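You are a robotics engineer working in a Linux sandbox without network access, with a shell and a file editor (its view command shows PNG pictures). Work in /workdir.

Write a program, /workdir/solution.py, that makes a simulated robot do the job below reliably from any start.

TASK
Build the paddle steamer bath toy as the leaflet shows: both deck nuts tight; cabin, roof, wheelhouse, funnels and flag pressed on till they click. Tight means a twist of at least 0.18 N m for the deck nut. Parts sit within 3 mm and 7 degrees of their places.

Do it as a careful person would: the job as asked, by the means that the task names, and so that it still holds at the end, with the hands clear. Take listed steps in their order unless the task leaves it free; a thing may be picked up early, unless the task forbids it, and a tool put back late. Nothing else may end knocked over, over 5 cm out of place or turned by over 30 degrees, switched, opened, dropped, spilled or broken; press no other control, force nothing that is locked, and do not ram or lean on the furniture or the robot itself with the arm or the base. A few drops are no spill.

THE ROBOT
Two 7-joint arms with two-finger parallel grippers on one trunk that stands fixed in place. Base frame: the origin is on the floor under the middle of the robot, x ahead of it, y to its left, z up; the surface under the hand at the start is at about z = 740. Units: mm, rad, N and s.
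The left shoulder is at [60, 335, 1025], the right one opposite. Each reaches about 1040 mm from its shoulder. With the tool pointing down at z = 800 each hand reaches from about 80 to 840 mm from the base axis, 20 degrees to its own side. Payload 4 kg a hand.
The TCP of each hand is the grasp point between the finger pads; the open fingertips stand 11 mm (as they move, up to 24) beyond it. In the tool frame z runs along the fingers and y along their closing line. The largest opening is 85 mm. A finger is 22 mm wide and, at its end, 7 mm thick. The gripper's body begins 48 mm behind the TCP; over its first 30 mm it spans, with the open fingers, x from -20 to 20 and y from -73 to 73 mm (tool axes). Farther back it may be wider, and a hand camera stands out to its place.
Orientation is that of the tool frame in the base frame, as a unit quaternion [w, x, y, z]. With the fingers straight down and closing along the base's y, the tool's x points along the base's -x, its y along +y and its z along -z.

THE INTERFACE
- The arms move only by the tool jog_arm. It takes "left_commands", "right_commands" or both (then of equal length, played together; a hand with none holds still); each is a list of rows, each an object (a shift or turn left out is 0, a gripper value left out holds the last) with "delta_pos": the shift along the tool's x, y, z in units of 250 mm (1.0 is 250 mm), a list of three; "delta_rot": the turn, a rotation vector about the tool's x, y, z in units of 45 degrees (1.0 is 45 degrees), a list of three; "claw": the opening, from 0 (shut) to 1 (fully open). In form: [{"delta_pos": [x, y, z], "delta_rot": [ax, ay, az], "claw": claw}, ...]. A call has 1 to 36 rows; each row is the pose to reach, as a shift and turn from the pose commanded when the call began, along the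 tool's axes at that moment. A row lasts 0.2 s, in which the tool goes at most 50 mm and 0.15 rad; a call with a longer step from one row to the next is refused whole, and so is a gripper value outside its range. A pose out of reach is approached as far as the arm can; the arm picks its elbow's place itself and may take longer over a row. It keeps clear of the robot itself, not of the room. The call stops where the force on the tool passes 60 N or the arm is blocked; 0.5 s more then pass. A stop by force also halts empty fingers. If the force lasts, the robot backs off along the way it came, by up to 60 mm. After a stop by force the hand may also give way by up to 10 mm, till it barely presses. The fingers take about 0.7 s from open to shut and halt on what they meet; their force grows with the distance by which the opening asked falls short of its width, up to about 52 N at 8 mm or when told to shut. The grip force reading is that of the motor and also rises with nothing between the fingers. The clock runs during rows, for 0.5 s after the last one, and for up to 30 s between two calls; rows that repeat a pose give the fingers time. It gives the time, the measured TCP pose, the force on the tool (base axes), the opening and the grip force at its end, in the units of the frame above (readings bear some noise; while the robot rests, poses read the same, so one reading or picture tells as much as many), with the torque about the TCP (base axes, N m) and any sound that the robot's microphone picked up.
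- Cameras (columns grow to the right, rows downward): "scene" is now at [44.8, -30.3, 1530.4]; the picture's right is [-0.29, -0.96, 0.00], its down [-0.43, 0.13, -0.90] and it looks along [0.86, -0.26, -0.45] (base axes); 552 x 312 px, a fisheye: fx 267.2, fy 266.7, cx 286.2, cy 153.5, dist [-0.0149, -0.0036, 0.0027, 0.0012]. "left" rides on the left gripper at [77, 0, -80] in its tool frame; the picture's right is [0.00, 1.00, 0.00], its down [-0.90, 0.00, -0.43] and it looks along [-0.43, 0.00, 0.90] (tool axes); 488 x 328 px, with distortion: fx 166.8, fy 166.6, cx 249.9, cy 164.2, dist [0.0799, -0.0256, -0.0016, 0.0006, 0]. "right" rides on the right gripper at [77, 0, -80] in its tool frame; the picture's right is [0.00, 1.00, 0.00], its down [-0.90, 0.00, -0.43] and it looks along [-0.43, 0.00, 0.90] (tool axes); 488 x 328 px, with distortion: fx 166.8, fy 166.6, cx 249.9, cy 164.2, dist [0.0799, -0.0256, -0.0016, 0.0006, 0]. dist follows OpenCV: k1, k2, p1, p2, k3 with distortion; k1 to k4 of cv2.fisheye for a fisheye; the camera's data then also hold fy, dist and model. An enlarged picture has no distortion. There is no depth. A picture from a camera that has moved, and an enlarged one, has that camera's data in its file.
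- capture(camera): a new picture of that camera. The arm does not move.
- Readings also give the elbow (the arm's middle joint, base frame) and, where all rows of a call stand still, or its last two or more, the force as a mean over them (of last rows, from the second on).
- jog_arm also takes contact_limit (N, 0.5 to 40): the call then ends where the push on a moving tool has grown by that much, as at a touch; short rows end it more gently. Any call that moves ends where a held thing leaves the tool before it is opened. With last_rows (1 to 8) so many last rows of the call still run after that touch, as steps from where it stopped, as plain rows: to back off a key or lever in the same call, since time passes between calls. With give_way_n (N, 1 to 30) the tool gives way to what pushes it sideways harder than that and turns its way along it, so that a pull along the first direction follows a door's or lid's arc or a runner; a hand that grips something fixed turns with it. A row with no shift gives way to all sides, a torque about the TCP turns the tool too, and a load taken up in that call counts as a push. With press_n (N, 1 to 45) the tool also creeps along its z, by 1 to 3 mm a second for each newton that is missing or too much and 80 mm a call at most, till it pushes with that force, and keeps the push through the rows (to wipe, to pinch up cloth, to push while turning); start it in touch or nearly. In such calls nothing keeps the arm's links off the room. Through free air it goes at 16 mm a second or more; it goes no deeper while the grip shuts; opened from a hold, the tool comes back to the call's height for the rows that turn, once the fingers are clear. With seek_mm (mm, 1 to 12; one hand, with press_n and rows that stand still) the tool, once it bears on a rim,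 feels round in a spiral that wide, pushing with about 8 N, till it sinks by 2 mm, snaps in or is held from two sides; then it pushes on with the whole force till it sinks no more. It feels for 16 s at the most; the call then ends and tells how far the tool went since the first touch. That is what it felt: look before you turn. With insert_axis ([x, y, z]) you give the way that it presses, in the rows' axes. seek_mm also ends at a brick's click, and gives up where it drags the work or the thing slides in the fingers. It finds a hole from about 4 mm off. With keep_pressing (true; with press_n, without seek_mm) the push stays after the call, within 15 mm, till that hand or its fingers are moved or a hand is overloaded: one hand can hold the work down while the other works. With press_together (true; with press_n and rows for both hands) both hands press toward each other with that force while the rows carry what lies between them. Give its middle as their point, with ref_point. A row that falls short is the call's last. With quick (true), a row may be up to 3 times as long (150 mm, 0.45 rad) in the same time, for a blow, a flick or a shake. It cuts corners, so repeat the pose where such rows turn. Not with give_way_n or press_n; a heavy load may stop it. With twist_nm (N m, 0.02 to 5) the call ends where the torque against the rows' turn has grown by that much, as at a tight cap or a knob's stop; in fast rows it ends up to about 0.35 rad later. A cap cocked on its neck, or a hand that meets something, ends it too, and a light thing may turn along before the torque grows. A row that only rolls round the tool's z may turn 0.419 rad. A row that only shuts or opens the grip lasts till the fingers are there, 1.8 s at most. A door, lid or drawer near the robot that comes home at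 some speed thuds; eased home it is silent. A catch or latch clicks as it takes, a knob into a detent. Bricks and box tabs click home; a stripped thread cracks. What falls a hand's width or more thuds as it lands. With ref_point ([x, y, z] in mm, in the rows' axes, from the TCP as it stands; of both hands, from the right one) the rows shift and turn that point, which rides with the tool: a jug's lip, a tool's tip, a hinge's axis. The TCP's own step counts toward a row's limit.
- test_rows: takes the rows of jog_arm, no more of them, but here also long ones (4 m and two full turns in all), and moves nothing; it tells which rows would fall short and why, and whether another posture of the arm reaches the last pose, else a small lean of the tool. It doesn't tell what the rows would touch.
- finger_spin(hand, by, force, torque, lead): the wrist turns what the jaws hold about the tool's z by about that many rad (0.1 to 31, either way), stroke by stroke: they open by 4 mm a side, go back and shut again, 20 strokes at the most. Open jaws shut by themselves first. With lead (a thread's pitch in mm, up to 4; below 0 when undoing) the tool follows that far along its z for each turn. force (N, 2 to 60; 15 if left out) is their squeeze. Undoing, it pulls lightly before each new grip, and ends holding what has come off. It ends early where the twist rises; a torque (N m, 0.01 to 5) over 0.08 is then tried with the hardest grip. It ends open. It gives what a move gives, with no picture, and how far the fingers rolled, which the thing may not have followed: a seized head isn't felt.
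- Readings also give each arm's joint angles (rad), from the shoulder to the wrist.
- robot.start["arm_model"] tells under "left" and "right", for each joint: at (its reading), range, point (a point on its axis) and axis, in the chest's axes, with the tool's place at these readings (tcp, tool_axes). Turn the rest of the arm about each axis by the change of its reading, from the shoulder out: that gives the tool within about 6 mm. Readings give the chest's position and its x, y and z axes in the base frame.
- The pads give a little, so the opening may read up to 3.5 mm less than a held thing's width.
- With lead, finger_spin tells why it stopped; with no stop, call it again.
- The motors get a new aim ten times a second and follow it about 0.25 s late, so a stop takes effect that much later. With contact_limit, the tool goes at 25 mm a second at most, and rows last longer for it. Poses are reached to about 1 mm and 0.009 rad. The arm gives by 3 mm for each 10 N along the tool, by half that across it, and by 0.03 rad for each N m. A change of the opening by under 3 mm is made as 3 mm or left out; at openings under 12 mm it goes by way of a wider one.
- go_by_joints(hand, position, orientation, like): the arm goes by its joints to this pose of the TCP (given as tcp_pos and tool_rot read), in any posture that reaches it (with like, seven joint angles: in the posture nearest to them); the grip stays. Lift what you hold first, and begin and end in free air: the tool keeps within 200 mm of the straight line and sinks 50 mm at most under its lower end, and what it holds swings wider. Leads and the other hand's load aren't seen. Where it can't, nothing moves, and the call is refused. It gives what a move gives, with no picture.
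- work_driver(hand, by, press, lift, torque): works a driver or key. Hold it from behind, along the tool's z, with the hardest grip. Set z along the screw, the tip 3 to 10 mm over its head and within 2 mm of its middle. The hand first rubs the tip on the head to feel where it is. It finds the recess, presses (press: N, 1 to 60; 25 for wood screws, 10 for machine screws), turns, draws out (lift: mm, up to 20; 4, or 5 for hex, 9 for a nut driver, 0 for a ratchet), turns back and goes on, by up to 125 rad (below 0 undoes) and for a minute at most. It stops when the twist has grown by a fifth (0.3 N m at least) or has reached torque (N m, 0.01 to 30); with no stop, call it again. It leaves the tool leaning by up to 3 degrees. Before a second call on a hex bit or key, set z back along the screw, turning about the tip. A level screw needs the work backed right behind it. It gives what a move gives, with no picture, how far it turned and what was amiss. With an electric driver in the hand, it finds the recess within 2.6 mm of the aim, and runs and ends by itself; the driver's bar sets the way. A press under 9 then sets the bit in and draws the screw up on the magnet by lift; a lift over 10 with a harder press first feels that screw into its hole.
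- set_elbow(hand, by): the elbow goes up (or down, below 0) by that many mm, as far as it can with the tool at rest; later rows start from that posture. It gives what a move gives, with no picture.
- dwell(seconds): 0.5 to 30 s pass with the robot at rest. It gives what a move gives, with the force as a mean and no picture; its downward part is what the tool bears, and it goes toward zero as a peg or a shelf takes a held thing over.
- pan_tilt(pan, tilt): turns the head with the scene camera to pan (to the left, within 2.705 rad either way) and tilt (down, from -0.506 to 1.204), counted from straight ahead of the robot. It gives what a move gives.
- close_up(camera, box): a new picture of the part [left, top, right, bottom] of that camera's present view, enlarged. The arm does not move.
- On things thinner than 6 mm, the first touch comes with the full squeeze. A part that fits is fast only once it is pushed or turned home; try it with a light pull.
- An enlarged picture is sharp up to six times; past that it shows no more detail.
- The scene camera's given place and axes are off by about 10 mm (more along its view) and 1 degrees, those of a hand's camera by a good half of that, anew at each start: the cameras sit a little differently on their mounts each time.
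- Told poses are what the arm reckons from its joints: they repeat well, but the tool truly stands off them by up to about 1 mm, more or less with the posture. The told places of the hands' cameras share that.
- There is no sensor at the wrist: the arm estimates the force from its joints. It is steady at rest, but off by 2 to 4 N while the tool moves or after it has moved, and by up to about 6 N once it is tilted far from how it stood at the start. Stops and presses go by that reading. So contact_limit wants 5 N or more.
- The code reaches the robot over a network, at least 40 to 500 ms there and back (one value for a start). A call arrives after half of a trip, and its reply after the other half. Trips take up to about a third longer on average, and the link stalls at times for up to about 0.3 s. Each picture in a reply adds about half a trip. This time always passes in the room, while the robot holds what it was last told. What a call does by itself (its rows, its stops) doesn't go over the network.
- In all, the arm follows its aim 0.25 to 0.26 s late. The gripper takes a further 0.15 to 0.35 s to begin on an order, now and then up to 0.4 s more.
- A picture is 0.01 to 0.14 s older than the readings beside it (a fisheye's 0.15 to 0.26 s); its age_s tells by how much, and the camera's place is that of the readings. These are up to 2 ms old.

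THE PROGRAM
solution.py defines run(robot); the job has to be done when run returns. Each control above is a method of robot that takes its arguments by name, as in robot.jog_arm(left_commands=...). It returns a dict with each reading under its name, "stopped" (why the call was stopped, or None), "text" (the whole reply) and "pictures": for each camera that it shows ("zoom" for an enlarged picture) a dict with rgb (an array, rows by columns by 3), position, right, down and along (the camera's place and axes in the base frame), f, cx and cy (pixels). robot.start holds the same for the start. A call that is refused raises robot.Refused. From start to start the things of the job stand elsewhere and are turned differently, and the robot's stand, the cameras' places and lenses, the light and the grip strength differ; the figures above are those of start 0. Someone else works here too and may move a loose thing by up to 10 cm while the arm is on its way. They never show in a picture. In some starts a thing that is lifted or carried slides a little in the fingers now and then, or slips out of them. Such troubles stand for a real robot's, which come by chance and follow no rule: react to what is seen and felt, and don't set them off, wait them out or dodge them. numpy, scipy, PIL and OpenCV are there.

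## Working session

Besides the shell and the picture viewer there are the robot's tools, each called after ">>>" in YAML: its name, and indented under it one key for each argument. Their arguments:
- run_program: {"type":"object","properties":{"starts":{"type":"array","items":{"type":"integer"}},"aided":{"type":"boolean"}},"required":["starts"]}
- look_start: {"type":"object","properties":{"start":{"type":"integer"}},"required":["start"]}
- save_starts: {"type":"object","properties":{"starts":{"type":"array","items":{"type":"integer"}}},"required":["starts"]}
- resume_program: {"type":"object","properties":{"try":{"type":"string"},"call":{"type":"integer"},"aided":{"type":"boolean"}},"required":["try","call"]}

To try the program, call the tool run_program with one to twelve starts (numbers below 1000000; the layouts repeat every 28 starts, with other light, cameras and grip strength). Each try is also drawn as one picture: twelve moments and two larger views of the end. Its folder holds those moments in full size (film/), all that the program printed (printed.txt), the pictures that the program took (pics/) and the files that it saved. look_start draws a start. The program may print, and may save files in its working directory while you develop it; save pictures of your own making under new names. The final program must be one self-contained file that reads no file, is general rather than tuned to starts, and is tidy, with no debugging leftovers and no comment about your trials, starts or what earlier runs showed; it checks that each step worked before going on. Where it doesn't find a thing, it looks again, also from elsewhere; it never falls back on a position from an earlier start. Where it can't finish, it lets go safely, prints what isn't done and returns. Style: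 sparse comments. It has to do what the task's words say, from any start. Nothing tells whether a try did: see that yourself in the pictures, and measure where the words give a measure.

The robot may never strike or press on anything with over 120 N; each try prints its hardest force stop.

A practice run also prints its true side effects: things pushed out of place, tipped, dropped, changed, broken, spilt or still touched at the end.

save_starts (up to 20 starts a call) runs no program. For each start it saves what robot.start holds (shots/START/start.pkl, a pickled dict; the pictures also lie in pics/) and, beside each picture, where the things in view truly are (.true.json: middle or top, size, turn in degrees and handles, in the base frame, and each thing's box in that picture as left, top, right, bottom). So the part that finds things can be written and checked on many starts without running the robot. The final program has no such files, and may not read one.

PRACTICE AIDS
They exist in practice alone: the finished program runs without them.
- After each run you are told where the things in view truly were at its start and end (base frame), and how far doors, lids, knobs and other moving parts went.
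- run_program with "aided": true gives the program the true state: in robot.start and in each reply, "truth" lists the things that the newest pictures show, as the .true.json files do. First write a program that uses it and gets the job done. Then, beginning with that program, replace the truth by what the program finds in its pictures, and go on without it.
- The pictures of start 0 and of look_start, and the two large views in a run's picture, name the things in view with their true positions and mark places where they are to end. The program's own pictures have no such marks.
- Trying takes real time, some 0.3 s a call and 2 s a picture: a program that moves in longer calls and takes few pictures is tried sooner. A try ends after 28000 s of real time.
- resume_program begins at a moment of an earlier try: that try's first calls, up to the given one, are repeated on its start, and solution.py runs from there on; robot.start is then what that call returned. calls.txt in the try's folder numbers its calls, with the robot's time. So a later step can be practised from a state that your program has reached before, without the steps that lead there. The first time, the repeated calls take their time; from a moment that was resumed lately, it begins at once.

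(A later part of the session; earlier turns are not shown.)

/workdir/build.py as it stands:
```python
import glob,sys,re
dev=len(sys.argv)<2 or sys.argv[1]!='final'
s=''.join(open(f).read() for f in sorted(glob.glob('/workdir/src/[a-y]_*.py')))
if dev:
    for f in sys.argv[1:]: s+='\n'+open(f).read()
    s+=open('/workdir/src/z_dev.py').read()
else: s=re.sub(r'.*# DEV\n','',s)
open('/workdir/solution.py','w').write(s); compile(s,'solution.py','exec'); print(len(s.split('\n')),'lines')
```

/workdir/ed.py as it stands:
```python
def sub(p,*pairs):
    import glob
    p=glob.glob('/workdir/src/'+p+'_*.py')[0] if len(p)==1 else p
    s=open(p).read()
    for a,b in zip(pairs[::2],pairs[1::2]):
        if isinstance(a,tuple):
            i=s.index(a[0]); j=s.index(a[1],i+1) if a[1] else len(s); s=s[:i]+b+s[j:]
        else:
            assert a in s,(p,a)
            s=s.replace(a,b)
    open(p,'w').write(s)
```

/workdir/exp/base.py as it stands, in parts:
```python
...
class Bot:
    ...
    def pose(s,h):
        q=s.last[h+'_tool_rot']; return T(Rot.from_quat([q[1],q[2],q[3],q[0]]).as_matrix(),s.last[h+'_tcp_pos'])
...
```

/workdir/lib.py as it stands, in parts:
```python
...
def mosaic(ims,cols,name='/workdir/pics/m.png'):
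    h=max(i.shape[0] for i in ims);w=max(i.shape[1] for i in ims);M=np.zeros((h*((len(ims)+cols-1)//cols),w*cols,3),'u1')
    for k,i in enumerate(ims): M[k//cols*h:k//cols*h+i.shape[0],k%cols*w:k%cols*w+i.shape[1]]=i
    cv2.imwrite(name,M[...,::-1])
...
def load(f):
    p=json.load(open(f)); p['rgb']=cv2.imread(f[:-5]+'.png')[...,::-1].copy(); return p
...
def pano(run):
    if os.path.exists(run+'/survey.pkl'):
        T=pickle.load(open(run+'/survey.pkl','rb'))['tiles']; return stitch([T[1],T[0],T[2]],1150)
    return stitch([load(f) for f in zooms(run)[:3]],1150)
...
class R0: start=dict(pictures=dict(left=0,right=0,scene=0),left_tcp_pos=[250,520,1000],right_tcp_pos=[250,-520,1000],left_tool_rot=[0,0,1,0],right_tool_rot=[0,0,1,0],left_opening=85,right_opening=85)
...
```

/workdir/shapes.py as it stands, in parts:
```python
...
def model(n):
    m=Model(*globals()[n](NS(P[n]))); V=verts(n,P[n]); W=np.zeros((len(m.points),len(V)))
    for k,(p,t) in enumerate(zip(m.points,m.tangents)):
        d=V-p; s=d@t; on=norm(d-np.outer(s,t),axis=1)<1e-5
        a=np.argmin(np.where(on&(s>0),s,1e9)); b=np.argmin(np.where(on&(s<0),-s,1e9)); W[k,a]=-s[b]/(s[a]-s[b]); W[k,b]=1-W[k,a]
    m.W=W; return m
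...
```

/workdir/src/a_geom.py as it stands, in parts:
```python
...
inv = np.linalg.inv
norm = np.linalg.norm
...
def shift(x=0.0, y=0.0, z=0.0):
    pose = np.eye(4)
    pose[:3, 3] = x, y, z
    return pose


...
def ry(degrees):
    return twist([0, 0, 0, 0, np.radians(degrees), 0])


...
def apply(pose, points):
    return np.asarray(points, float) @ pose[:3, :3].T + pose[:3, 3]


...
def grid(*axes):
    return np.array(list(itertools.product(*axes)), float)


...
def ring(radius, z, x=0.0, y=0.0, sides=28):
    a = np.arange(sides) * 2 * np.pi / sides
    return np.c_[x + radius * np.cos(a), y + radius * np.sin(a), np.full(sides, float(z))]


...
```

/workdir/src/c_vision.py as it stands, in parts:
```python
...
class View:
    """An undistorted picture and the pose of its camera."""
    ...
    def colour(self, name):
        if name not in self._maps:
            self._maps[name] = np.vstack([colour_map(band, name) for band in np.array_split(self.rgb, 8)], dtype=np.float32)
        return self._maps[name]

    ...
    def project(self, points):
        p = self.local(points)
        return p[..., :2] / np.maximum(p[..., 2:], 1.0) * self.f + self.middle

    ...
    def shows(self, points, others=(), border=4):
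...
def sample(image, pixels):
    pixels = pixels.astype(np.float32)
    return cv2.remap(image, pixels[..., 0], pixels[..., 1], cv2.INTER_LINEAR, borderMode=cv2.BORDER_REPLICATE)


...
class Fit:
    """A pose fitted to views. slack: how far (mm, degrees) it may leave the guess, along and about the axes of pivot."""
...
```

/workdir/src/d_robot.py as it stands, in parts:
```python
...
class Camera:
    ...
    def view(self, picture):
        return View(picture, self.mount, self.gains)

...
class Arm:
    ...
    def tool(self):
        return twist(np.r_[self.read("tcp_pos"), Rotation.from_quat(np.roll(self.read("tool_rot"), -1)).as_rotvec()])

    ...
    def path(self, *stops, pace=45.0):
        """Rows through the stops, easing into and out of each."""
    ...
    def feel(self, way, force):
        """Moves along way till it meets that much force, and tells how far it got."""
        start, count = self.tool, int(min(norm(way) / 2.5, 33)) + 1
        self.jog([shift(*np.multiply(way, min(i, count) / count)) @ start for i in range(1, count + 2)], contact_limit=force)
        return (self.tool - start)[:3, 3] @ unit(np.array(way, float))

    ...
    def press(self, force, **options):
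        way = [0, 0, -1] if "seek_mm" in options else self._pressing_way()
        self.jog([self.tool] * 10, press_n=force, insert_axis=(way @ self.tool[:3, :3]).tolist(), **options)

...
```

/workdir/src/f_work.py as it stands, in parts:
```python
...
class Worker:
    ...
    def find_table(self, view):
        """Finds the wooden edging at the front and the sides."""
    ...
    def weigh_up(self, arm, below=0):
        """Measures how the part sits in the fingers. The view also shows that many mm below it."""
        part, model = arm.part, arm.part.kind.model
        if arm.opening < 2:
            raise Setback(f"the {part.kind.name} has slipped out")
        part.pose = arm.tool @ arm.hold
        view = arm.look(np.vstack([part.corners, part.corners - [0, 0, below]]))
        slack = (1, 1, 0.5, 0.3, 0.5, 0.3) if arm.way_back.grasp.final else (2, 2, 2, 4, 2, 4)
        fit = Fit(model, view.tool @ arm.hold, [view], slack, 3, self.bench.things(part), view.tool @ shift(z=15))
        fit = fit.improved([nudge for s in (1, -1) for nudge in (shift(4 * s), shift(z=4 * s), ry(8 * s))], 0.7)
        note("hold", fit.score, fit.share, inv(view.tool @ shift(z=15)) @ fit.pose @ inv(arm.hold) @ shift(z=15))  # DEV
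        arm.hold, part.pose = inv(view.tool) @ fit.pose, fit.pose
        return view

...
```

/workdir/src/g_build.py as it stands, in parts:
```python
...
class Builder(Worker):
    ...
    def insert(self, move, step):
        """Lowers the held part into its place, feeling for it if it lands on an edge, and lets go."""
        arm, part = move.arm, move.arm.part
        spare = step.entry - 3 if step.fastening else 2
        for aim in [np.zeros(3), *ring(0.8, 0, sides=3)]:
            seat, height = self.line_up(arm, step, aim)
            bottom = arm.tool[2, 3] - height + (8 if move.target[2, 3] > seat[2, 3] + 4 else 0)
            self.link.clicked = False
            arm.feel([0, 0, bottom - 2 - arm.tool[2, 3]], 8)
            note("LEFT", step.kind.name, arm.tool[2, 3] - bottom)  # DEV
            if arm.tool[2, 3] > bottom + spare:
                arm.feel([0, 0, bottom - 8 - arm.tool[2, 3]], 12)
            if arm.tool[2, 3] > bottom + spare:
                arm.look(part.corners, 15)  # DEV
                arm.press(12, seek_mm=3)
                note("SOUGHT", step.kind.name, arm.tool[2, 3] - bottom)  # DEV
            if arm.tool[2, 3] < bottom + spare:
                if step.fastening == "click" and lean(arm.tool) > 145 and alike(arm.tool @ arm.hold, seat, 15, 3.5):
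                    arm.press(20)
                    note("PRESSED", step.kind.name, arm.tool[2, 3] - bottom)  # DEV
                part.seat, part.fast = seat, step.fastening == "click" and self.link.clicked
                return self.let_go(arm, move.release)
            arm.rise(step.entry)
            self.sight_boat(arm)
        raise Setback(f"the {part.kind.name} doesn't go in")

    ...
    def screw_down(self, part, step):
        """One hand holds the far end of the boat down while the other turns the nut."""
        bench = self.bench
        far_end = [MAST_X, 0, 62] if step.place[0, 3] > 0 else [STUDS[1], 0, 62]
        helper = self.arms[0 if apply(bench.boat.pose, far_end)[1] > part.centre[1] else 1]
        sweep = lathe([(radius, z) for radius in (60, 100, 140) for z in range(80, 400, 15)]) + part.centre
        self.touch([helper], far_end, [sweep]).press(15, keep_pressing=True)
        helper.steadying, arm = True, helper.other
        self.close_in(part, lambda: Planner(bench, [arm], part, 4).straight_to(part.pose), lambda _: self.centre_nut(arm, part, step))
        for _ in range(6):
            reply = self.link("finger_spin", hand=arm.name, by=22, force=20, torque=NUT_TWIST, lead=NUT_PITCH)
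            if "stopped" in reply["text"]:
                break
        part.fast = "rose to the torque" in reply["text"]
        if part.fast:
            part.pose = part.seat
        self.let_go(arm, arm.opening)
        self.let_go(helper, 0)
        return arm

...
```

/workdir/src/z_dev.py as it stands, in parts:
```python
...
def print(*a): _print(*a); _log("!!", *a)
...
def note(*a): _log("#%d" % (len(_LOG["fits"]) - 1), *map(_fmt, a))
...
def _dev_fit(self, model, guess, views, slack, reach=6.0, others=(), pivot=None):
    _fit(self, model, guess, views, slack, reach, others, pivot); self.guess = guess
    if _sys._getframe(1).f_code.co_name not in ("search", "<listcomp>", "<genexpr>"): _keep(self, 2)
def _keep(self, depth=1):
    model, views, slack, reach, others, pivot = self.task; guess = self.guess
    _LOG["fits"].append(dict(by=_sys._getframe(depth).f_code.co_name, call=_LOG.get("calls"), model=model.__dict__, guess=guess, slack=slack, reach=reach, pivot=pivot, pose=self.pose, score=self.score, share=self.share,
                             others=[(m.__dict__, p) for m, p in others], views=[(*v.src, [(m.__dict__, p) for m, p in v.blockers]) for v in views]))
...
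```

```bash
cd /workdir && python3 - <<'E'
from ed import sub
sub('f',("        slack = (1, 1, 0.5, 0.3, 0.5, 0.3) if arm.way_back","        arm.hold, part.pose = inv"),
'''        held, pads = view.tool @ arm.hold, view.tool @ shift(z=15)
        slack = (1, 1, 0.5, 0.3, 0.5, 0.3) if arm.way_back.grasp.final else (2, 2, 2, 4, 2, 4)
        fit = Fit(model, held, [view], slack, 3, pivot=pads)
        best = fit.score + 0.1 - 0.1 * norm(apply(fit.pose - held, model.centre))
        # It may have slid the way gravity pulls now, or the way it pulled at the lift.
        for axes, slide in itertools.product((np.eye(4), held @ inv(arm.way_back.target)), (-3, 4, 8)):
            up = axes[:3, 2]
            slid = Fit(model, shift(*-slide * up) @ held, [view], (0.3, 0.3, 4, 0.3, 0.3, 0.3), 3, pivot=np.c_[axes[:, :3], pads[:, 3]])
            merit = slid.score - 0.1 * norm(np.cross(apply(slid.pose - held, model.centre), up))
            if merit > best:
                best, fit = merit, slid
        note("hold", fit.score, fit.share, inv(view.tool @ shift(z=15)) @ fit.pose @ inv(arm.hold) @ shift(z=15))  # DEV
''')
sub('g','''        spare = step.entry - 3 if step.fastening else 2
        for aim in [np.zeros(3), *ring(0.8, 0, sides=3)]:
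''','''        spare = step.entry - 3 if step.fastening == "screw" else min(0.6 * step.entry, 5)
        for aim in [np.zeros(3), *ring(0.8, 0, sides=3)]:
''','arm.press(12, seek_mm=3)','arm.press(12, seek_mm=5 if aim.any() else 3)',
'''        for _ in range(6):
            reply =''','''        height = (arm.tool + part.seat - part.pose)[2, 3]
        for _ in range(6):
            arm.feel([0, 0, height - arm.tool[2, 3]], 7)
            reply =''')
sub('z','''    if _sys._getframe(1).f_code.co_name not in ("search", "<listcomp>", "<genexpr>"): _keep(self, 2)''',
'''    if _sys._getframe(1).f_code.co_name not in ("search", "<listcomp>", "<genexpr>") and slack[2] != 4: _keep(self, 2)''')
sub('f','''                best, fit = merit, slid
''','''                best, fit = merit, slid
                _keep(fit)  # DEV
''')
E
python3 build.py; free -m; df -h /workdir | tail -1; du -sh runs
```

```text
1894 lines
               total        used        free      shared  buff/cache   available
Mem:            3987         379        3667          13         128        3607
Swap:              0           0           0
/dev/vda        252G  3.6G   78G   5% /
2.1G	runs
```

>>> run_program:
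  starts: [140,141,143,146,147,155,157,162]

```text
start 140: the program ran to its end; ended at 2018 s after 772 calls; force stops 0; side effects: none; picture: runs/024_start140/film.png
truly, at the start (base frame, mm): steamer hull middle [652.0, -35.0, 770.0], turned -9.0 degrees; ballast block middle [588.0, 243.0, 757.0], turned -79.0 degrees; paddle wheel axle middle [714.0, 277.0, 773.0], turned -80.0 degrees; steamer deck middle [699.0, 376.0, 754.0], turned 1.0 degrees; steamer mast middle [716.0, -401.0, 793.0], turned -90.0 degrees; lookout basket middle [568.0, -347.0, 751.0], turned -90.0 degrees; steamer rudder middle [669.0, -397.0, 749.0], turned -59.0 degrees; deck nut middle [588.0, -175.0, 748.0], turned 135.0 degrees; deck nut middle [568.0, -289.0, 752.0], turned -90.0 degrees; steamer cabin middle [945.0, -292.0, 758.0], turned 25.0 degrees; cabin roof middle [731.0, -298.0, 754.0], turned -22.0 degrees; steamer wheelhouse middle [789.0, -382.0, 757.0], turned -76.0 degrees; steamer funnel middle [727.0, -213.0, 755.0], turned -87.0 degrees; steamer funnel middle [699.0, -157.0, 751.0], turned 75.0 degrees; mast flag middle [633.0, -305.0, 748.0], turned 173.0 degrees; grey toy tray middle [700.0, 324.0, 745.0], turned -89.0 degrees
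truly, at the end (base frame, mm): steamer hull middle [586.0, 39.0, 770.0], turned -106.0 degrees; ballast block middle [594.0, 68.0, 758.0], turned -106.0 degrees; paddle wheel axle middle [580.0, 17.0, 773.0], turned -106.0 degrees; steamer deck middle [588.0, 47.0, 792.0], turned -105.0 degrees; steamer mast middle [618.0, 155.0, 836.0], turned -62.0 degrees; lookout basket middle [618.0, 154.0, 854.0], turned -69.0 degrees; steamer rudder middle [544.0, -108.0, 771.0], turned -106.0 degrees; deck nut middle [560.0, -52.0, 795.0], turned -63.0 degrees; deck nut middle [608.0, 116.0, 795.0], turned 165.0 degrees; steamer cabin middle [584.0, 32.0, 805.0], turned 75.0 degrees; cabin roof middle [584.0, 32.0, 828.0], turned -105.0 degrees; steamer wheelhouse middle [593.0, 64.0, 841.0], turned 75.0 degrees; steamer funnel middle [583.0, 31.0, 850.0], turned -180.0 degrees; steamer funnel middle [575.0, 0.0, 850.0], turned -165.0 degrees; mast flag middle [615.0, 145.0, 880.0], turned -105.0 degrees
The steamer is built.

start 141: the program ran to its end; ended at 1763 s after 744 calls; force stops 0; side effects: none; picture: runs/024_start141/film.png
truly, at the start (base frame, mm): steamer hull middle [713.0, 73.0, 770.0], turned 123.0 degrees; ballast block middle [578.0, 348.0, 757.0], turned -93.0 degrees; paddle wheel axle middle [726.0, 339.0, 773.0], turned -93.0 degrees; steamer deck middle [685.0, 453.0, 754.0], turned -3.0 degrees; steamer mast middle [725.0, -348.0, 793.0], turned -90.0 degrees; lookout basket middle [577.0, -294.0, 751.0], turned -90.0 degrees; steamer rudder middle [598.0, -346.0, 771.0], turned 0.0 degrees; deck nut middle [571.0, -159.0, 752.0], turned 6.0 degrees; deck nut middle [577.0, -236.0, 752.0], turned -90.0 degrees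; steamer cabin middle [788.0, -208.0, 762.0], turned -90.0 degrees; cabin roof middle [705.0, -208.0, 754.0], turned -90.0 degrees; steamer wheelhouse middle [891.0, -191.0, 753.0], turned -22.0 degrees; steamer funnel middle [720.0, -290.0, 755.0], turned -14.0 degrees; steamer funnel middle [706.0, -128.0, 751.0], turned 90.0 degrees; mast flag middle [630.0, -255.0, 748.0], turned 171.0 degrees; green toy tray middle [685.0, -260.0, 760.0], turned -90.0 degrees
truly, at the end (base frame, mm): steamer hull middle [580.0, 86.0, 770.0], turned -80.0 degrees; ballast block middle [575.0, 116.0, 758.0], turned 100.0 degrees; paddle wheel axle middle [585.0, 64.0, 773.0], turned -80.0 degrees; steamer deck middle [579.0, 94.0, 792.0], turned -80.0 degrees; steamer mast middle [559.0, 204.0, 836.0], turned -20.0 degrees; lookout basket middle [559.0, 204.0, 854.0], turned -60.0 degrees; steamer rudder middle [608.0, -64.0, 771.0], turned -79.0 degrees; deck nut middle [597.0, -7.0, 795.0], turned -10.0 degrees; deck nut middle [565.0, 164.0, 795.0], turned -163.0 degrees; steamer cabin middle [582.0, 79.0, 805.0], turned -80.0 degrees; cabin roof middle [582.0, 79.0, 828.0], turned -80.0 degrees; steamer wheelhouse middle [576.0, 112.0, 841.0], turned 100.0 degrees; steamer funnel middle [582.0, 77.0, 850.0], turned -169.0 degrees; steamer funnel middle [588.0, 46.0, 850.0], turned -154.0 degrees; mast flag middle [561.0, 194.0, 880.0], turned -80.0 degrees
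The steamer is built.

start 143: the program ran to its end; ended at 235 s after 111 calls; force stops 0; side effects: none; picture: runs/024_start143/film.png
truly, at the start (base frame, mm): steamer hull middle [698.0, 144.0, 770.0], turned -55.0 degrees; ballast block middle [577.0, 367.0, 757.0], turned -90.0 degrees; paddle wheel axle middle [713.0, 395.0, 773.0], turned -89.0 degrees; steamer deck middle [665.0, 506.0, 754.0], turned 1.0 degrees; steamer mast middle [725.0, -298.0, 793.0], turned -90.0 degrees; lookout basket middle [630.0, -52.0, 747.0], turned 115.0 degrees; steamer rudder middle [560.0, -294.0, 751.0], turned 58.0 degrees; deck nut middle [577.0, -128.0, 752.0], turned -90.0 degrees; deck nut middle [582.0, -207.0, 752.0], turned 93.0 degrees; steamer cabin middle [775.0, -220.0, 762.0], turned 84.0 degrees; cabin roof middle [705.0, -158.0, 754.0], turned -90.0 degrees; steamer wheelhouse middle [979.0, -176.0, 753.0], turned 46.0 degrees; steamer funnel middle [722.0, -58.0, 751.0], turned 108.0 degrees; steamer funnel middle [631.0, -253.0, 755.0], turned -146.0 degrees; mast flag middle [678.0, -251.0, 748.0], turned -19.0 degrees; green toy tray middle [685.0, -210.0, 760.0], turned -90.0 degrees
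truly, at the end (base frame, mm): steamer hull middle [698.0, 144.0, 770.0], turned -55.0 degrees; ballast block middle [577.0, 367.0, 757.0], turned -90.0 degrees; paddle wheel axle middle [713.0, 395.0, 773.0], turned -89.0 degrees; steamer deck middle [665.0, 506.0, 754.0], turned 1.0 degrees; steamer mast middle [725.0, -298.0, 793.0], turned -90.0 degrees; lookout basket middle [630.0, -52.0, 747.0], turned 115.0 degrees; steamer rudder middle [560.0, -294.0, 751.0], turned 58.0 degrees; deck nut middle [577.0, -128.0, 752.0], turned -90.0 degrees; deck nut middle [582.0, -207.0, 752.0], turned 93.0 degrees; steamer cabin middle [775.0, -220.0, 762.0], turned 84.0 degrees; cabin roof middle [705.0, -158.0, 754.0], turned -90.0 degrees; steamer wheelhouse middle [979.0, -176.0, 753.0], turned 46.0 degrees; steamer funnel middle [722.0, -58.0, 751.0], turned 108.0 degrees; steamer funnel middle [631.0, -253.0, 755.0], turned -146.0 degrees; mast flag middle [678.0, -251.0, 748.0], turned -19.0 degrees
Trying again: there is no room for the hull
Trying again: there is no room for the hull
Trying again: there is no room for the hull
Stopped: there is no room for the hull. Not done: hull, ballast block, paddle wheel axle, deck, deck nut, deck nut, cabin, cabin roof, wheelhouse, funnel, funnel, mast, lookout basket, flag, rudder.

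start 146: the program ran to its end; ended at 1787 s after 834 calls; force stops 0; side effects: none; picture: runs/024_start146/film.png
truly, at the start (base frame, mm): steamer hull middle [673.0, 36.0, 770.0], turned 139.0 degrees; ballast block middle [576.0, 270.0, 757.0], turned -33.0 degrees; paddle wheel axle middle [700.0, 282.0, 773.0], turned -91.0 degrees; steamer deck middle [656.0, 395.0, 754.0], turned -1.0 degrees; steamer mast middle [714.0, -405.0, 793.0], turned -92.0 degrees; lookout basket middle [603.0, -217.0, 751.0], turned 68.0 degrees; steamer rudder middle [661.0, -401.0, 749.0], turned -158.0 degrees; deck nut middle [595.0, -290.0, 752.0], turned 172.0 degrees; deck nut middle [575.0, -141.0, 748.0], turned -142.0 degrees; steamer cabin middle [782.0, -267.0, 762.0], turned -92.0 degrees; cabin roof middle [699.0, -264.0, 754.0], turned -92.0 degrees; steamer wheelhouse middle [868.0, -277.0, 753.0], turned -78.0 degrees; steamer funnel middle [658.0, -161.0, 751.0], turned 92.0 degrees; steamer funnel middle [750.0, -373.0, 755.0], turned 16.0 degrees; mast flag middle [716.0, -361.0, 748.0], turned -88.0 degrees; grey toy tray middle [656.0, 343.0, 745.0], turned -91.0 degrees
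truly, at the end (base frame, mm): steamer hull middle [606.0, 80.0, 770.0], turned -123.0 degrees; ballast block middle [623.0, 106.0, 758.0], turned 57.0 degrees; paddle wheel axle middle [593.0, 62.0, 773.0], turned -123.0 degrees; steamer deck middle [611.0, 87.0, 792.0], turned -123.0 degrees; steamer mast middle [673.0, 181.0, 836.0], turned -123.0 degrees; lookout basket middle [673.0, 181.0, 854.0], turned 23.0 degrees; steamer rudder middle [522.0, -47.0, 771.0], turned -123.0 degrees; deck nut middle [554.0, 2.0, 795.0], turned -161.0 degrees; deck nut middle [650.0, 147.0, 795.0], turned 80.0 degrees; steamer cabin middle [603.0, 75.0, 805.0], turned -123.0 degrees; cabin roof middle [603.0, 75.0, 828.0], turned -123.0 degrees; steamer wheelhouse middle [621.0, 102.0, 841.0], turned -123.0 degrees; steamer funnel middle [602.0, 73.0, 850.0], turned 176.0 degrees; steamer funnel middle [584.0, 46.0, 850.0], turned -168.0 degrees; mast flag middle [667.0, 173.0, 880.0], turned -123.0 degrees
Trying again: the flag doesn't go in
The steamer is built.

start 147: the program ran to its end; ended at 1525 s after 715 calls; force stops 0; side effects: none; picture: runs/024_start147/film.png
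truly, at the start (base frame, mm): steamer hull middle [676.0, 31.0, 770.0], turned 178.0 degrees; ballast block middle [583.0, 173.0, 753.0], turned 72.0 degrees; paddle wheel axle middle [728.0, 277.0, 773.0], turned -87.0 degrees; steamer deck middle [676.0, 387.0, 754.0], turned 3.0 degrees; steamer mast middle [725.0, -398.0, 793.0], turned -90.0 degrees; lookout basket middle [590.0, -311.0, 751.0], turned 160.0 degrees; steamer rudder middle [598.0, -396.0, 771.0], turned 0.0 degrees; deck nut middle [577.0, -228.0, 752.0], turned -90.0 degrees; deck nut middle [581.0, -146.0, 748.0], turned 34.0 degrees; steamer cabin middle [788.0, -258.0, 762.0], turned -90.0 degrees; cabin roof middle [705.0, -258.0, 754.0], turned -90.0 degrees; steamer wheelhouse middle [793.0, -370.0, 757.0], turned -90.0 degrees; steamer funnel middle [674.0, -368.0, 755.0], turned 65.0 degrees; steamer funnel middle [625.0, -207.0, 755.0], turned 88.0 degrees; mast flag middle [642.0, -153.0, 744.0], turned 88.0 degrees; green toy tray middle [685.0, -310.0, 760.0], turned -90.0 degrees
truly, at the end (base frame, mm): steamer hull middle [599.0, 39.0, 770.0], turned -111.0 degrees; ballast block middle [611.0, 67.0, 758.0], turned -111.0 degrees; paddle wheel axle middle [591.0, 18.0, 773.0], turned -111.0 degrees; steamer deck middle [603.0, 46.0, 792.0], turned -111.0 degrees; steamer mast middle [643.0, 150.0, 836.0], turned -114.0 degrees; lookout basket middle [644.0, 150.0, 854.0], turned -103.0 degrees; steamer rudder middle [544.0, -103.0, 771.0], turned -112.0 degrees; deck nut middle [565.0, -49.0, 795.0], turned -20.0 degrees; deck nut middle [628.0, 113.0, 795.0], turned 68.0 degrees; steamer cabin middle [597.0, 32.0, 805.0], turned -111.0 degrees; cabin roof middle [597.0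, 32.0, 828.0], turned -111.0 degrees; steamer wheelhouse middle [609.0, 62.0, 841.0], turned -111.0 degrees; steamer funnel middle [597.0, 30.0, 850.0], turned 177.0 degrees; steamer funnel middle [585.0, 0.0, 850.0], turned -176.0 degrees; mast flag middle [640.0, 141.0, 880.0], turned -111.0 degrees
The steamer is built.

start 155: the program ran to its end; ended at 1771 s after 816 calls; force stops 0; side effects: none; picture: runs/024_start155/film.png
truly, at the start (base frame, mm): steamer hull middle [663.0, 127.0, 770.0], turned -176.0 degrees; ballast block middle [605.0, 317.0, 757.0], turned -70.0 degrees; paddle wheel axle middle [734.0, 295.0, 773.0], turned -97.0 degrees; steamer deck middle [702.0, 412.0, 754.0], turned -7.0 degrees; steamer mast middle [725.0, -298.0, 793.0], turned -90.0 degrees; lookout basket middle [577.0, -244.0, 751.0], turned -90.0 degrees; steamer rudder middle [572.0, -1.0, 745.0], turned -50.0 degrees; deck nut middle [589.0, -138.0, 752.0], turned -105.0 degrees; deck nut middle [595.0, -198.0, 752.0], turned -164.0 degrees; steamer cabin middle [788.0, -158.0, 762.0], turned -90.0 degrees; cabin roof middle [705.0, -158.0, 754.0], turned -90.0 degrees; steamer wheelhouse middle [800.0, -241.0, 757.0], turned 11.0 degrees; steamer funnel middle [735.0, -60.0, 751.0], turned 172.0 degrees; steamer funnel middle [637.0, -62.0, 751.0], turned 73.0 degrees; mast flag middle [740.0, -268.0, 748.0], turned 107.0 degrees; grey toy tray middle [697.0, 360.0, 745.0], turned -97.0 degrees
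truly, at the end (base frame, mm): steamer hull middle [601.0, 89.0, 770.0], turned -114.0 degrees; ballast block middle [614.0, 118.0, 758.0], turned 66.0 degrees; paddle wheel axle middle [593.0, 68.0, 773.0], turned -113.0 degrees; steamer deck middle [605.0, 96.0, 792.0], turned -113.0 degrees; steamer mast middle [649.0, 199.0, 836.0], turned -177.0 degrees; lookout basket middle [649.0, 199.0, 854.0], turned 158.0 degrees; steamer rudder middle [540.0, -51.0, 771.0], turned -114.0 degrees; deck nut middle [634.0, 162.0, 795.0], turned 12.0 degrees; deck nut middle [564.0, 3.0, 795.0], turned -113.0 degrees; steamer cabin middle [599.0, 83.0, 805.0], turned -113.0 degrees; cabin roof middle [599.0, 83.0, 828.0], turned -113.0 degrees; steamer wheelhouse middle [612.0, 113.0, 841.0], turned 67.0 degrees; steamer funnel middle [598.0, 81.0, 850.0], turned 143.0 degrees; steamer funnel middle [585.0, 51.0, 850.0], turned -157.0 degrees; mast flag middle [645.0, 190.0, 880.0], turned -113.0 degrees
The steamer is built.

start 157: the program ran to its end; ended at 1750 s after 755 calls; force stops 0; side effects: none; picture: runs/024_start157/film.png
truly, at the start (base frame, mm): steamer hull middle [665.0, -96.0, 770.0], turned 158.0 degrees; ballast block middle [648.0, 68.0, 753.0], turned -145.0 degrees; paddle wheel axle middle [739.0, 187.0, 773.0], turned -88.0 degrees; steamer deck middle [688.0, 297.0, 754.0], turned 2.0 degrees; steamer mast middle [725.0, -498.0, 793.0], turned -90.0 degrees; lookout basket middle [588.0, -423.0, 751.0], turned -36.0 degrees; steamer rudder middle [604.0, -476.0, 749.0], turned -56.0 degrees; deck nut middle [682.0, -505.0, 752.0], turned 5.0 degrees; deck nut middle [568.0, -356.0, 752.0], turned -74.0 degrees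; steamer cabin middle [788.0, -358.0, 762.0], turned -90.0 degrees; cabin roof middle [694.0, -412.0, 754.0], turned -50.0 degrees; steamer wheelhouse middle [867.0, -373.0, 753.0], turned -11.0 degrees; steamer funnel middle [648.0, -324.0, 755.0], turned -75.0 degrees; steamer funnel middle [618.0, -273.0, 751.0], turned 78.0 degrees; mast flag middle [614.0, -377.0, 748.0], turned 116.0 degrees; green toy tray middle [685.0, -410.0, 760.0], turned -90.0 degrees
truly, at the end (base frame, mm): steamer hull middle [555.0, -55.0, 770.0], turned -82.0 degrees; ballast block middle [551.0, -24.0, 758.0], turned -82.0 degrees; paddle wheel axle middle [559.0, -76.0, 773.0], turned -82.0 degrees; steamer deck middle [554.0, -47.0, 792.0], turned -82.0 degrees; steamer mast middle [537.0, 63.0, 836.0], turned 3.0 degrees; lookout basket middle [537.0, 64.0, 854.0], turned -21.0 degrees; steamer rudder middle [576.0, -205.0, 771.0], turned -81.0 degrees; deck nut middle [544.0, 25.0, 795.0], turned -177.0 degrees; deck nut middle [568.0, -148.0, 795.0], turned 179.0 degrees; steamer cabin middle [556.0, -62.0, 805.0], turned 98.0 degrees; cabin roof middle [556.0, -62.0, 828.0], turned -82.0 degrees; steamer wheelhouse middle [551.0, -29.0, 841.0], turned 98.0 degrees; steamer funnel middle [556.0, -64.0, 850.0], turned -172.0 degrees; steamer funnel middle [561.0, -96.0, 850.0], turned -156.0 degrees; mast flag middle [539.0, 54.0, 880.0], turned -81.0 degrees
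The steamer is built.

start 162: the program ran to its end; ended at 1997 s after 808 calls; force stops 0; side effects: none; picture: runs/024_start162/film.png
truly, at the start (base frame, mm): steamer hull middle [718.0, 66.0, 770.0], turned 9.0 degrees; ballast block middle [641.0, 319.0, 757.0], turned -8.0 degrees; paddle wheel axle middle [769.0, 331.0, 773.0], turned -93.0 degrees; steamer deck middle [728.0, 445.0, 754.0], turned -3.0 degrees; steamer mast middle [775.0, -348.0, 793.0], turned -90.0 degrees; lookout basket middle [659.0, -275.0, 751.0], turned -132.0 degrees; steamer rudder middle [620.0, -321.0, 749.0], turned -86.0 degrees; deck nut middle [636.0, -88.0, 748.0], turned 168.0 degrees; deck nut middle [640.0, -223.0, 752.0], turned -29.0 degrees; steamer cabin middle [838.0, -208.0, 762.0], turned -90.0 degrees; cabin roof middle [755.0, -208.0, 754.0], turned -90.0 degrees; steamer wheelhouse middle [843.0, -320.0, 757.0], turned -90.0 degrees; steamer funnel middle [685.0, -178.0, 766.0], turned -90.0 degrees; steamer funnel middle [718.0, -110.0, 751.0], turned -79.0 degrees; mast flag middle [710.0, -313.0, 748.0], turned 149.0 degrees; green toy tray middle [735.0, -260.0, 760.0], turned -90.0 degrees
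truly, at the end (base frame, mm): steamer hull middle [642.0, 123.0, 770.0], turned -106.0 degrees; ballast block middle [651.0, 153.0, 758.0], turned -107.0 degrees; paddle wheel axle middle [636.0, 102.0, 773.0], turned -106.0 degrees; steamer deck middle [645.0, 130.0, 792.0], turned -107.0 degrees; steamer mast middle [677.0, 238.0, 836.0], turned -176.0 degrees; lookout basket middle [677.0, 238.0, 854.0], turned 117.0 degrees; steamer rudder middle [600.0, -23.0, 771.0], turned -106.0 degrees; deck nut middle [665.0, 200.0, 795.0], turned 83.0 degrees; deck nut middle [616.0, 33.0, 795.0], turned 89.0 degrees; steamer cabin middle [640.0, 116.0, 805.0], turned -107.0 degrees; cabin roof middle [640.0, 116.0, 828.0], turned -107.0 degrees; steamer wheelhouse middle [650.0, 148.0, 841.0], turned -106.0 degrees; steamer funnel middle [631.0, 84.0, 850.0], turned -81.0 degrees; steamer funnel middle [640.0, 114.0, 850.0], turned 164.0 degrees; mast flag middle [674.0, 228.0, 880.0], turned -106.0 degrees
The steamer is built.
```

```bash
cd /workdir; python3 st.py 024; tail -qn1 runs/024*/log.txt; grep -E "spot|mount|head" runs/024_start143/log.txt | tail -22 | cut -c1-150
```

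```text
140 L0 | bloc | axle | deck H#98(0.72 3mm 0d) S-0.79 | nut sc | nut sc sc | cabi pr *45 | roof H#250(0.81 3mm 0d) pr *32 | whee * | funn pr *32 | funn pr *20 | mast | bask | flag ri pr *20 | rudd ri [The steamer is built.]
141 L1 ..| cabi pr *45 | roof H#274(0.83 4mm 1d) pr *32 | whee pr *32 | funn pr *20 | funn pr *32 | mast | bask | flag ri pr *20 | rudd [The steamer is built.]
143 L3 [there is no room for hull] [there is no room for hull] [there is no room for hull] [Stopped: there is no room for hull. Not done: hull, ballast ]
146 L6 ..| cabi pr *32 | roof H#243(0.87 3mm 0d) pr *32 | whee *20 | funn * | funn stage pr *20 | mast | bask | flag S19.09 S19.68 S19.84 S19.55 [flag doesn't go in] | flag ri * | rudd ri [The steamer is built.]
147 L7 | bloc | axle | deck H#104(0.84 4mm 1d) | nut sc | nut sc | cabi stage *20 | roof H#263(0.88 7mm 0d) pr *32 | whee *12 S-0.49 | funn S2.38 pr *20 | funn S2.22 pr *32 | mast | bask | flag ri pr * | rudd [The steamer is built.]
155 L15 stage ..| cabi pr *32 | roof H#291(0.90 3mm 0d) H#297(0.90 7mm 0d) pr *45 | whee pr *32 | funn H#365(0.73 2mm 0d) pr *20 | funn pr *20 | mast | bask | flag ri pr *20 | rudd ri [The steamer is built.]
157 L17 | bloc | axle | deck | nut S7.60 sc | nut sc | cabi stage *20 | roof H#276(0.72 4mm 0d) pr *32 | whee *20 | funn pr *20 | funn pr *32 | mast | bask | flag ri pr *20 | rudd stage ri [The steamer is built.]
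162 L22 ..| cabi stage H#206(0.78 3mm 3d) pr *32 | roof H#259(0.83 4mm 1d) pr *32 | whee *12 S-0.33 | funn S2.64 pr *20 | funn pr *, pop32 * | mast | bask | flag stage ri pr *20 | rudd stage ri [The steamer is built.]
cpu 93 MB 240
cpu 108 MB 280
cpu 46 MB 260
cpu 129 MB 373
cpu 94 MB 255
cpu 116 MB 276
cpu 115 MB 254
cpu 105 MB 234
#59 spot rudder 0.94 0.17 <588.7 -302.6 777.9 h -151.7 0.2 -116.5>
#59 spot deck nut
#59 spot deck nut
#60 spot deck 0.32 0.78 <861.3 -520.6 740.0 r 0.3 0.1 -0.3>
#61 spot rudder 0.56 0.44 <1105.9 -309.0 747.4 h 177.1 90.0 87.1>
#63 spot rudder 0.37 0.63 <1078.8 -353.9 773.4 h 102.3 1.7 -127.3>
#63 spot deck nut
#63 spot deck nut
#63 spot deck
#65 spot rudder 0.45 0.75 <579.7 -282.3 777.9 h -90.2 5.7 -23.5>
#67 spot rudder 0.86 0.90 <559.5 -308.2 753.8 h 58.4 94.8 -32.7>
#70 spot deck nut 0.87 1.00 <581.1 -205.7 744.1 r 0.8 1.3 -0.5>
#71 spot deck nut 0.94 1.00 <580.8 -206.6 745.2 r 0.3 1.1 -2.0>
#73 spot deck nut 0.94 0.41 <574.3 -125.9 757.4 h -14.8 89.5 -41.2>
#74 spot deck nut 0.92 0.39 <575.8 -127.3 744.2 r 0.4 0.8 -1.3>
#76 spot deck 0.55 0.19 <1133.2 -205.3 739.6 h 69.8 1.8 33.0>
#76 spot deck
#78 spot deck 0.17 0.72 <827.5 107.9 740.1 h 124.4 0.6 19.8>
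#78 spot deck
#79 spot deck 0.04 0.47 <809.7 169.6 740.0 h 15.9 0.4 8.0>
#80 spot deck 0.95 0.89 <666.1 506.8 743.2 r -0.9 0.0 0.5>
#81 spot deck 0.98 0.89 <665.9 506.4 744.2 r -0.7 0.1 0.5>
```

View /workdir/runs/024_start157/film.png

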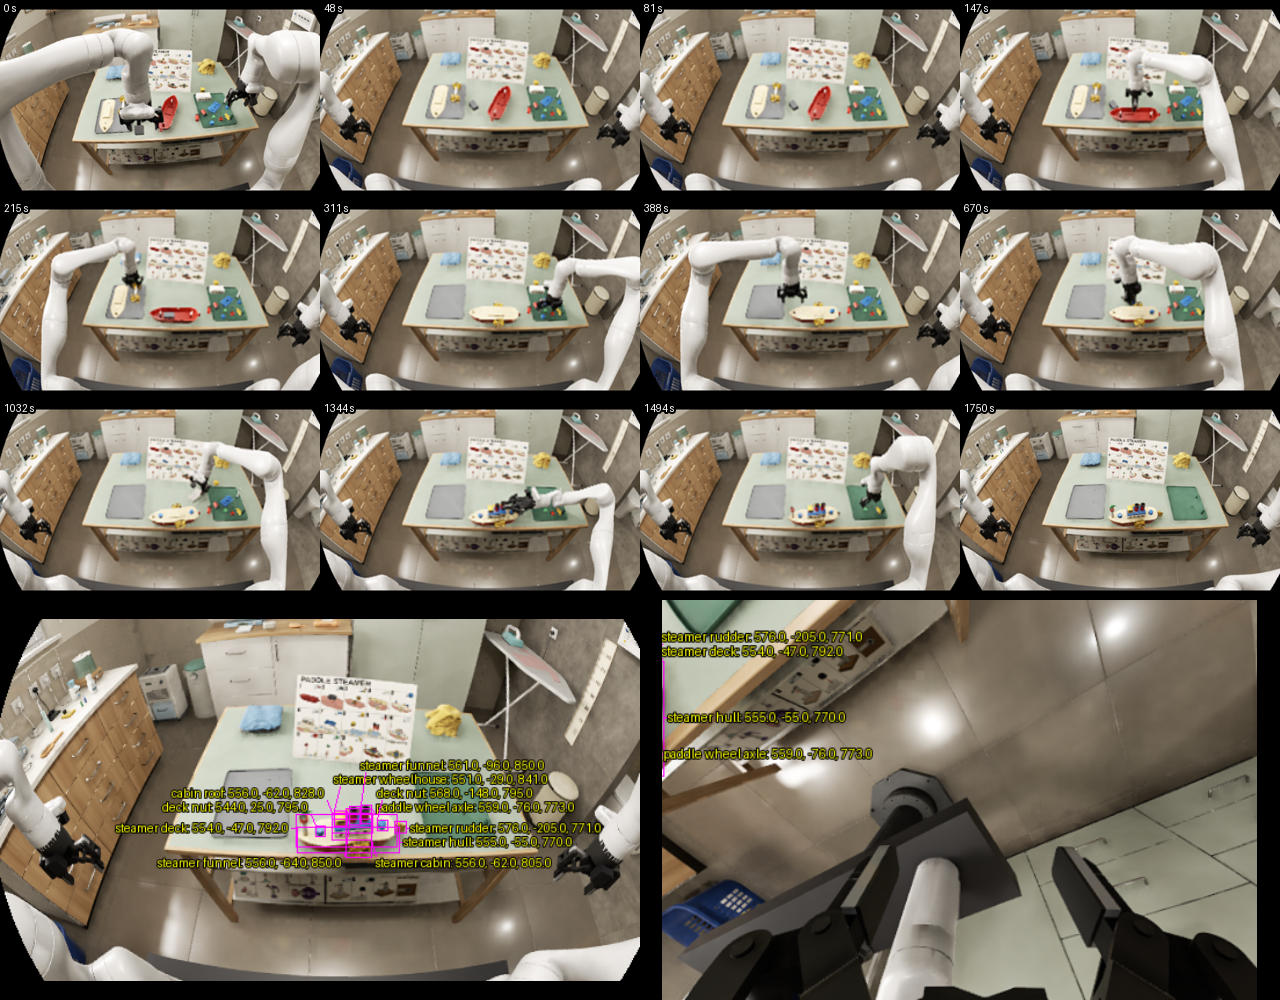

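```bash
cd /workdir && cat > t_area.py <<'E'
from lib import *
for d in sorted(glob.glob('runs/02[234]*')):
    if not os.path.exists(d+'/log.pkl'): continue
    st=pickle.load(open(d+'/log.pkl','rb'))['states']
    if not st: continue
    st=st[0]; m,g,_=st['cams'][0]
    w=Builder(R0); b=w.bench
    for p,q in zip([b.leaflet,b.boat,*b.trays],st['fixed']): p.pose=q
    v=View(pano(d),m,g); w.find_table(v)
    print(d[5:],'L%d'%(int(d.split('start')[1])%28),st['area'],b.area,'w',np.ptp(b.area[2:]),[None if t.pose is None else (t.pose[:2,3]-[b.area[0],b.area[2:].mean()]).round().tolist() for t in [b.leaflet,*b.trays]])
    if d.endswith('143'): mosaic([cv2.resize(x.clip(0,255).astype('u1'),None,fx=.8,fy=.8) for x in (v.rgb,np.dstack([v.colour('cream')*255]*3))],1)
E
python3 t_area.py
```

```text
022_start100 L16 [ 502. 1080. -576.  600.] [ 502. 1080. -576.  600.] w 1176.0 [[379.0, 11.0], [181.0, -320.0], [194.0, 333.0]]
022_start111 L27 [ 502. 1080. -628.  544.] [ 502. 1080. -628.  544.] w 1172.0 [[360.0, -68.0], [181.0, -317.0], [170.0, 326.0]]
022_start84 L0 [ 506. 1080. -572.  602.] [ 506. 1080. -572.  602.] w 1174.0 [[371.0, 9.0], [170.0, -326.0], [203.0, 311.0]]
022_start85 L1 [ 504. 1080. -528.  648.] [ 504. 1080. -528.  648.] w 1176.0 [[376.0, 26.0], [181.0, -319.0], [184.0, 343.0]]
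022_start87 L3 [ 504. 1080. -478.  696.] [ 504. 1080. -478.  696.] w 1174.0 [[383.0, 7.0], [180.0, -319.0], [167.0, 345.0]]
022_start89 L5 [ 502. 1080. -476.  698.] [ 502. 1080. -476.  698.] w 1174.0 [[384.0, 14.0], [180.0, -320.0], [199.0, 328.0]]
023_start114 L2 [ 502. 1080. -580.  594.] [ 502. 1080. -580.  594.] w 1174.0 [[363.0, 10.0], [179.0, -318.0], [201.0, 279.0]]
023_start116 L4 [ 504. 1080. -626.  548.] [ 504. 1080. -626.  548.] w 1174.0 [[379.0, 46.0], [183.0, -320.0], [193.0, 337.0]]
023_start117 L5 [ 504. 1080. -478.  698.] [ 504. 1080. -478.  698.] w 1176.0 [[383.0, 13.0], [178.0, -320.0], [202.0, 329.0]]
023_start125 L13 [ 502. 1080. -676.  500.] [ 502. 1080. -676.  500.] w 1176.0 [[384.0, -37.0], [182.0, -321.0], [164.0, 329.0]]
024_start140 L0 [ 504. 1080. -574.  600.] [ 504. 1080. -574.  600.] w 1174.0 [[371.0, 3.0], [171.0, -325.0], [202.0, 311.0]]
024_start141 L1 [ 504. 1080. -524.  648.] [ 506. 1080. -524.  648.] w 1172.0 [[377.0, 30.0], [182.0, -320.0], [179.0, 340.0]]
024_start143 L3 [ 620. 1080. -400.  400.] [ 620. 1080. -400.  400.] w 800.0 [[264.0, 116.0], [63.0, -212.0], None]
024_start146 L6 [ 502. 1080. -576.  600.] [ 502. 1080. -576.  600.] w 1176.0 [[378.0, -49.0], [174.0, -327.0], [155.0, 333.0]]
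024_start147 L7 [ 504. 1080. -570.  598.] [ 506. 1080. -570.  598.] w 1168.0 [[359.0, 49.0], [176.0, -321.0], [183.0, 323.0]]
024_start155 L15 [ 504. 1080. -478.  696.] [ 504. 1080. -478.  696.] w 1174.0 [[375.0, -46.0], [180.0, -320.0], [196.0, 251.0]]
024_start157 L17 [ 502. 1080. -676.  498.] [ 504. 1080. -676.  498.] w 1174.0 [[378.0, 15.0], [178.0, -320.0], [192.0, 334.0]]
024_start162 L22 [ 558. 1080. -524.  640.] [ 558. 1080. -524.  640.] w 1164.0 [[360.0, -31.0], [177.0, -316.0], [178.0, 333.0]]
```

View /workdir/pics/m.png

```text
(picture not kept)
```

```bash
cd /workdir && cat t_survey.py; cat > t_col.py <<'E'
from lib import *
for d in sorted(glob.glob('runs/0*')):
    if not os.path.exists(d+'/log.pkl'): continue
    st=pickle.load(open(d+'/log.pkl','rb')).get('states')
    if not st or st[0]['left']<15 or d[5:8]=='021': continue
    st=st[0]; m,g,_=st['cams'][0]
    v=View(pano(d),m,1.0)
    def col(p):
        c=sample(v.rgb,v.project(p)[None])[0][v.shows(p)]; return np.r_[np.median(c/c.mean(1,keepdims=True).clip(1),0),np.median(c.max(1))]
    t=col(grid(range(540,860,10),range(-560,561,10),[740])); p=col(apply(st['fixed'][0]@ry(30),grid([0],range(-180,181,12),range(20,101,10))))
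    G=st['fixed'][3] if st['fixed'][3] is not None else shift(665,455,740)
    q=col(apply(G,grid(range(-130,131,10),[-105,105],[3])))
    print(d[5:],'table',t,'paper',p,'grey',q,'gains',g)
E
python3 t_col.py
```

```text
from lib import *
import lib,resource
ims=[]
for run in sys.argv[1:]:
    pic=pano(run); w=Worker(R0); b=w.bench; tr=truth(int(run.split('start')[1])); out=[]
    def nt(*a):
        if a[0]=='spot' and (len(a)<3 or a[2]<.62): out.append(a[1].split()[-1][:5]+(' %.2f'%a[2] if len(a)>2 else ' NONE'))
    w.head.balance(w.head.view(pic), grid(range(540, 860, 10), range(-560, 561, 10), [b.top]), TABLE_TINT)
    w.spot(w.head.view(pic),b.leaflet,.2); w.head.balance(w.head.view(pic),apply(b.leaflet.pose @ ry(30), grid([0], range(-180, 181, 12), range(20, 101, 10))),PAPER_TINT)
    w.spot(w.head.view(pic),b.boat,.2); seen=b.boat.pose; t=[t for t in tr if 'hull' in t['name']][0]
    b.boat.pose=true_pose(HULL,t); w.calibrate_head(w.head.view(pic),seen); v=w.head.view(pic)
    lib.note=nt; t0=time.time(); w.find_table(v); w.take_stock(v); lib.note=lambda *a:0
    e={p:min([p.centre-t['centre'] for t in tr if p.kind.name.split()[-1]==t['name'].split()[-1]],key=norm,default=None) for p in b.loose if p.pose is not None}
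    print(run[-8:],v.size,b.area,'%.0fs'%(time.time()-t0),'|'.join(out),'far:',[(p.kind.name,x.round().tolist()) for p,x in e.items() if x is not None and norm(x)>5],'missing',[p.kind.name for p in b.loose if p.pose is None],'MB',resource.getrusage(0).ru_maxrss//1024)
    del vTraceback (most recent call last):
  File "/workdir/t_col.py", line 4, in <module>
    st=pickle.load(open(d+'/log.pkl','rb')).get('states')
       ^^^^^^^^^^^^^^^^^^^^^^^^^^^^^^^^^^^^^^^^
AttributeError: 'list' object has no attribute 'get'
```

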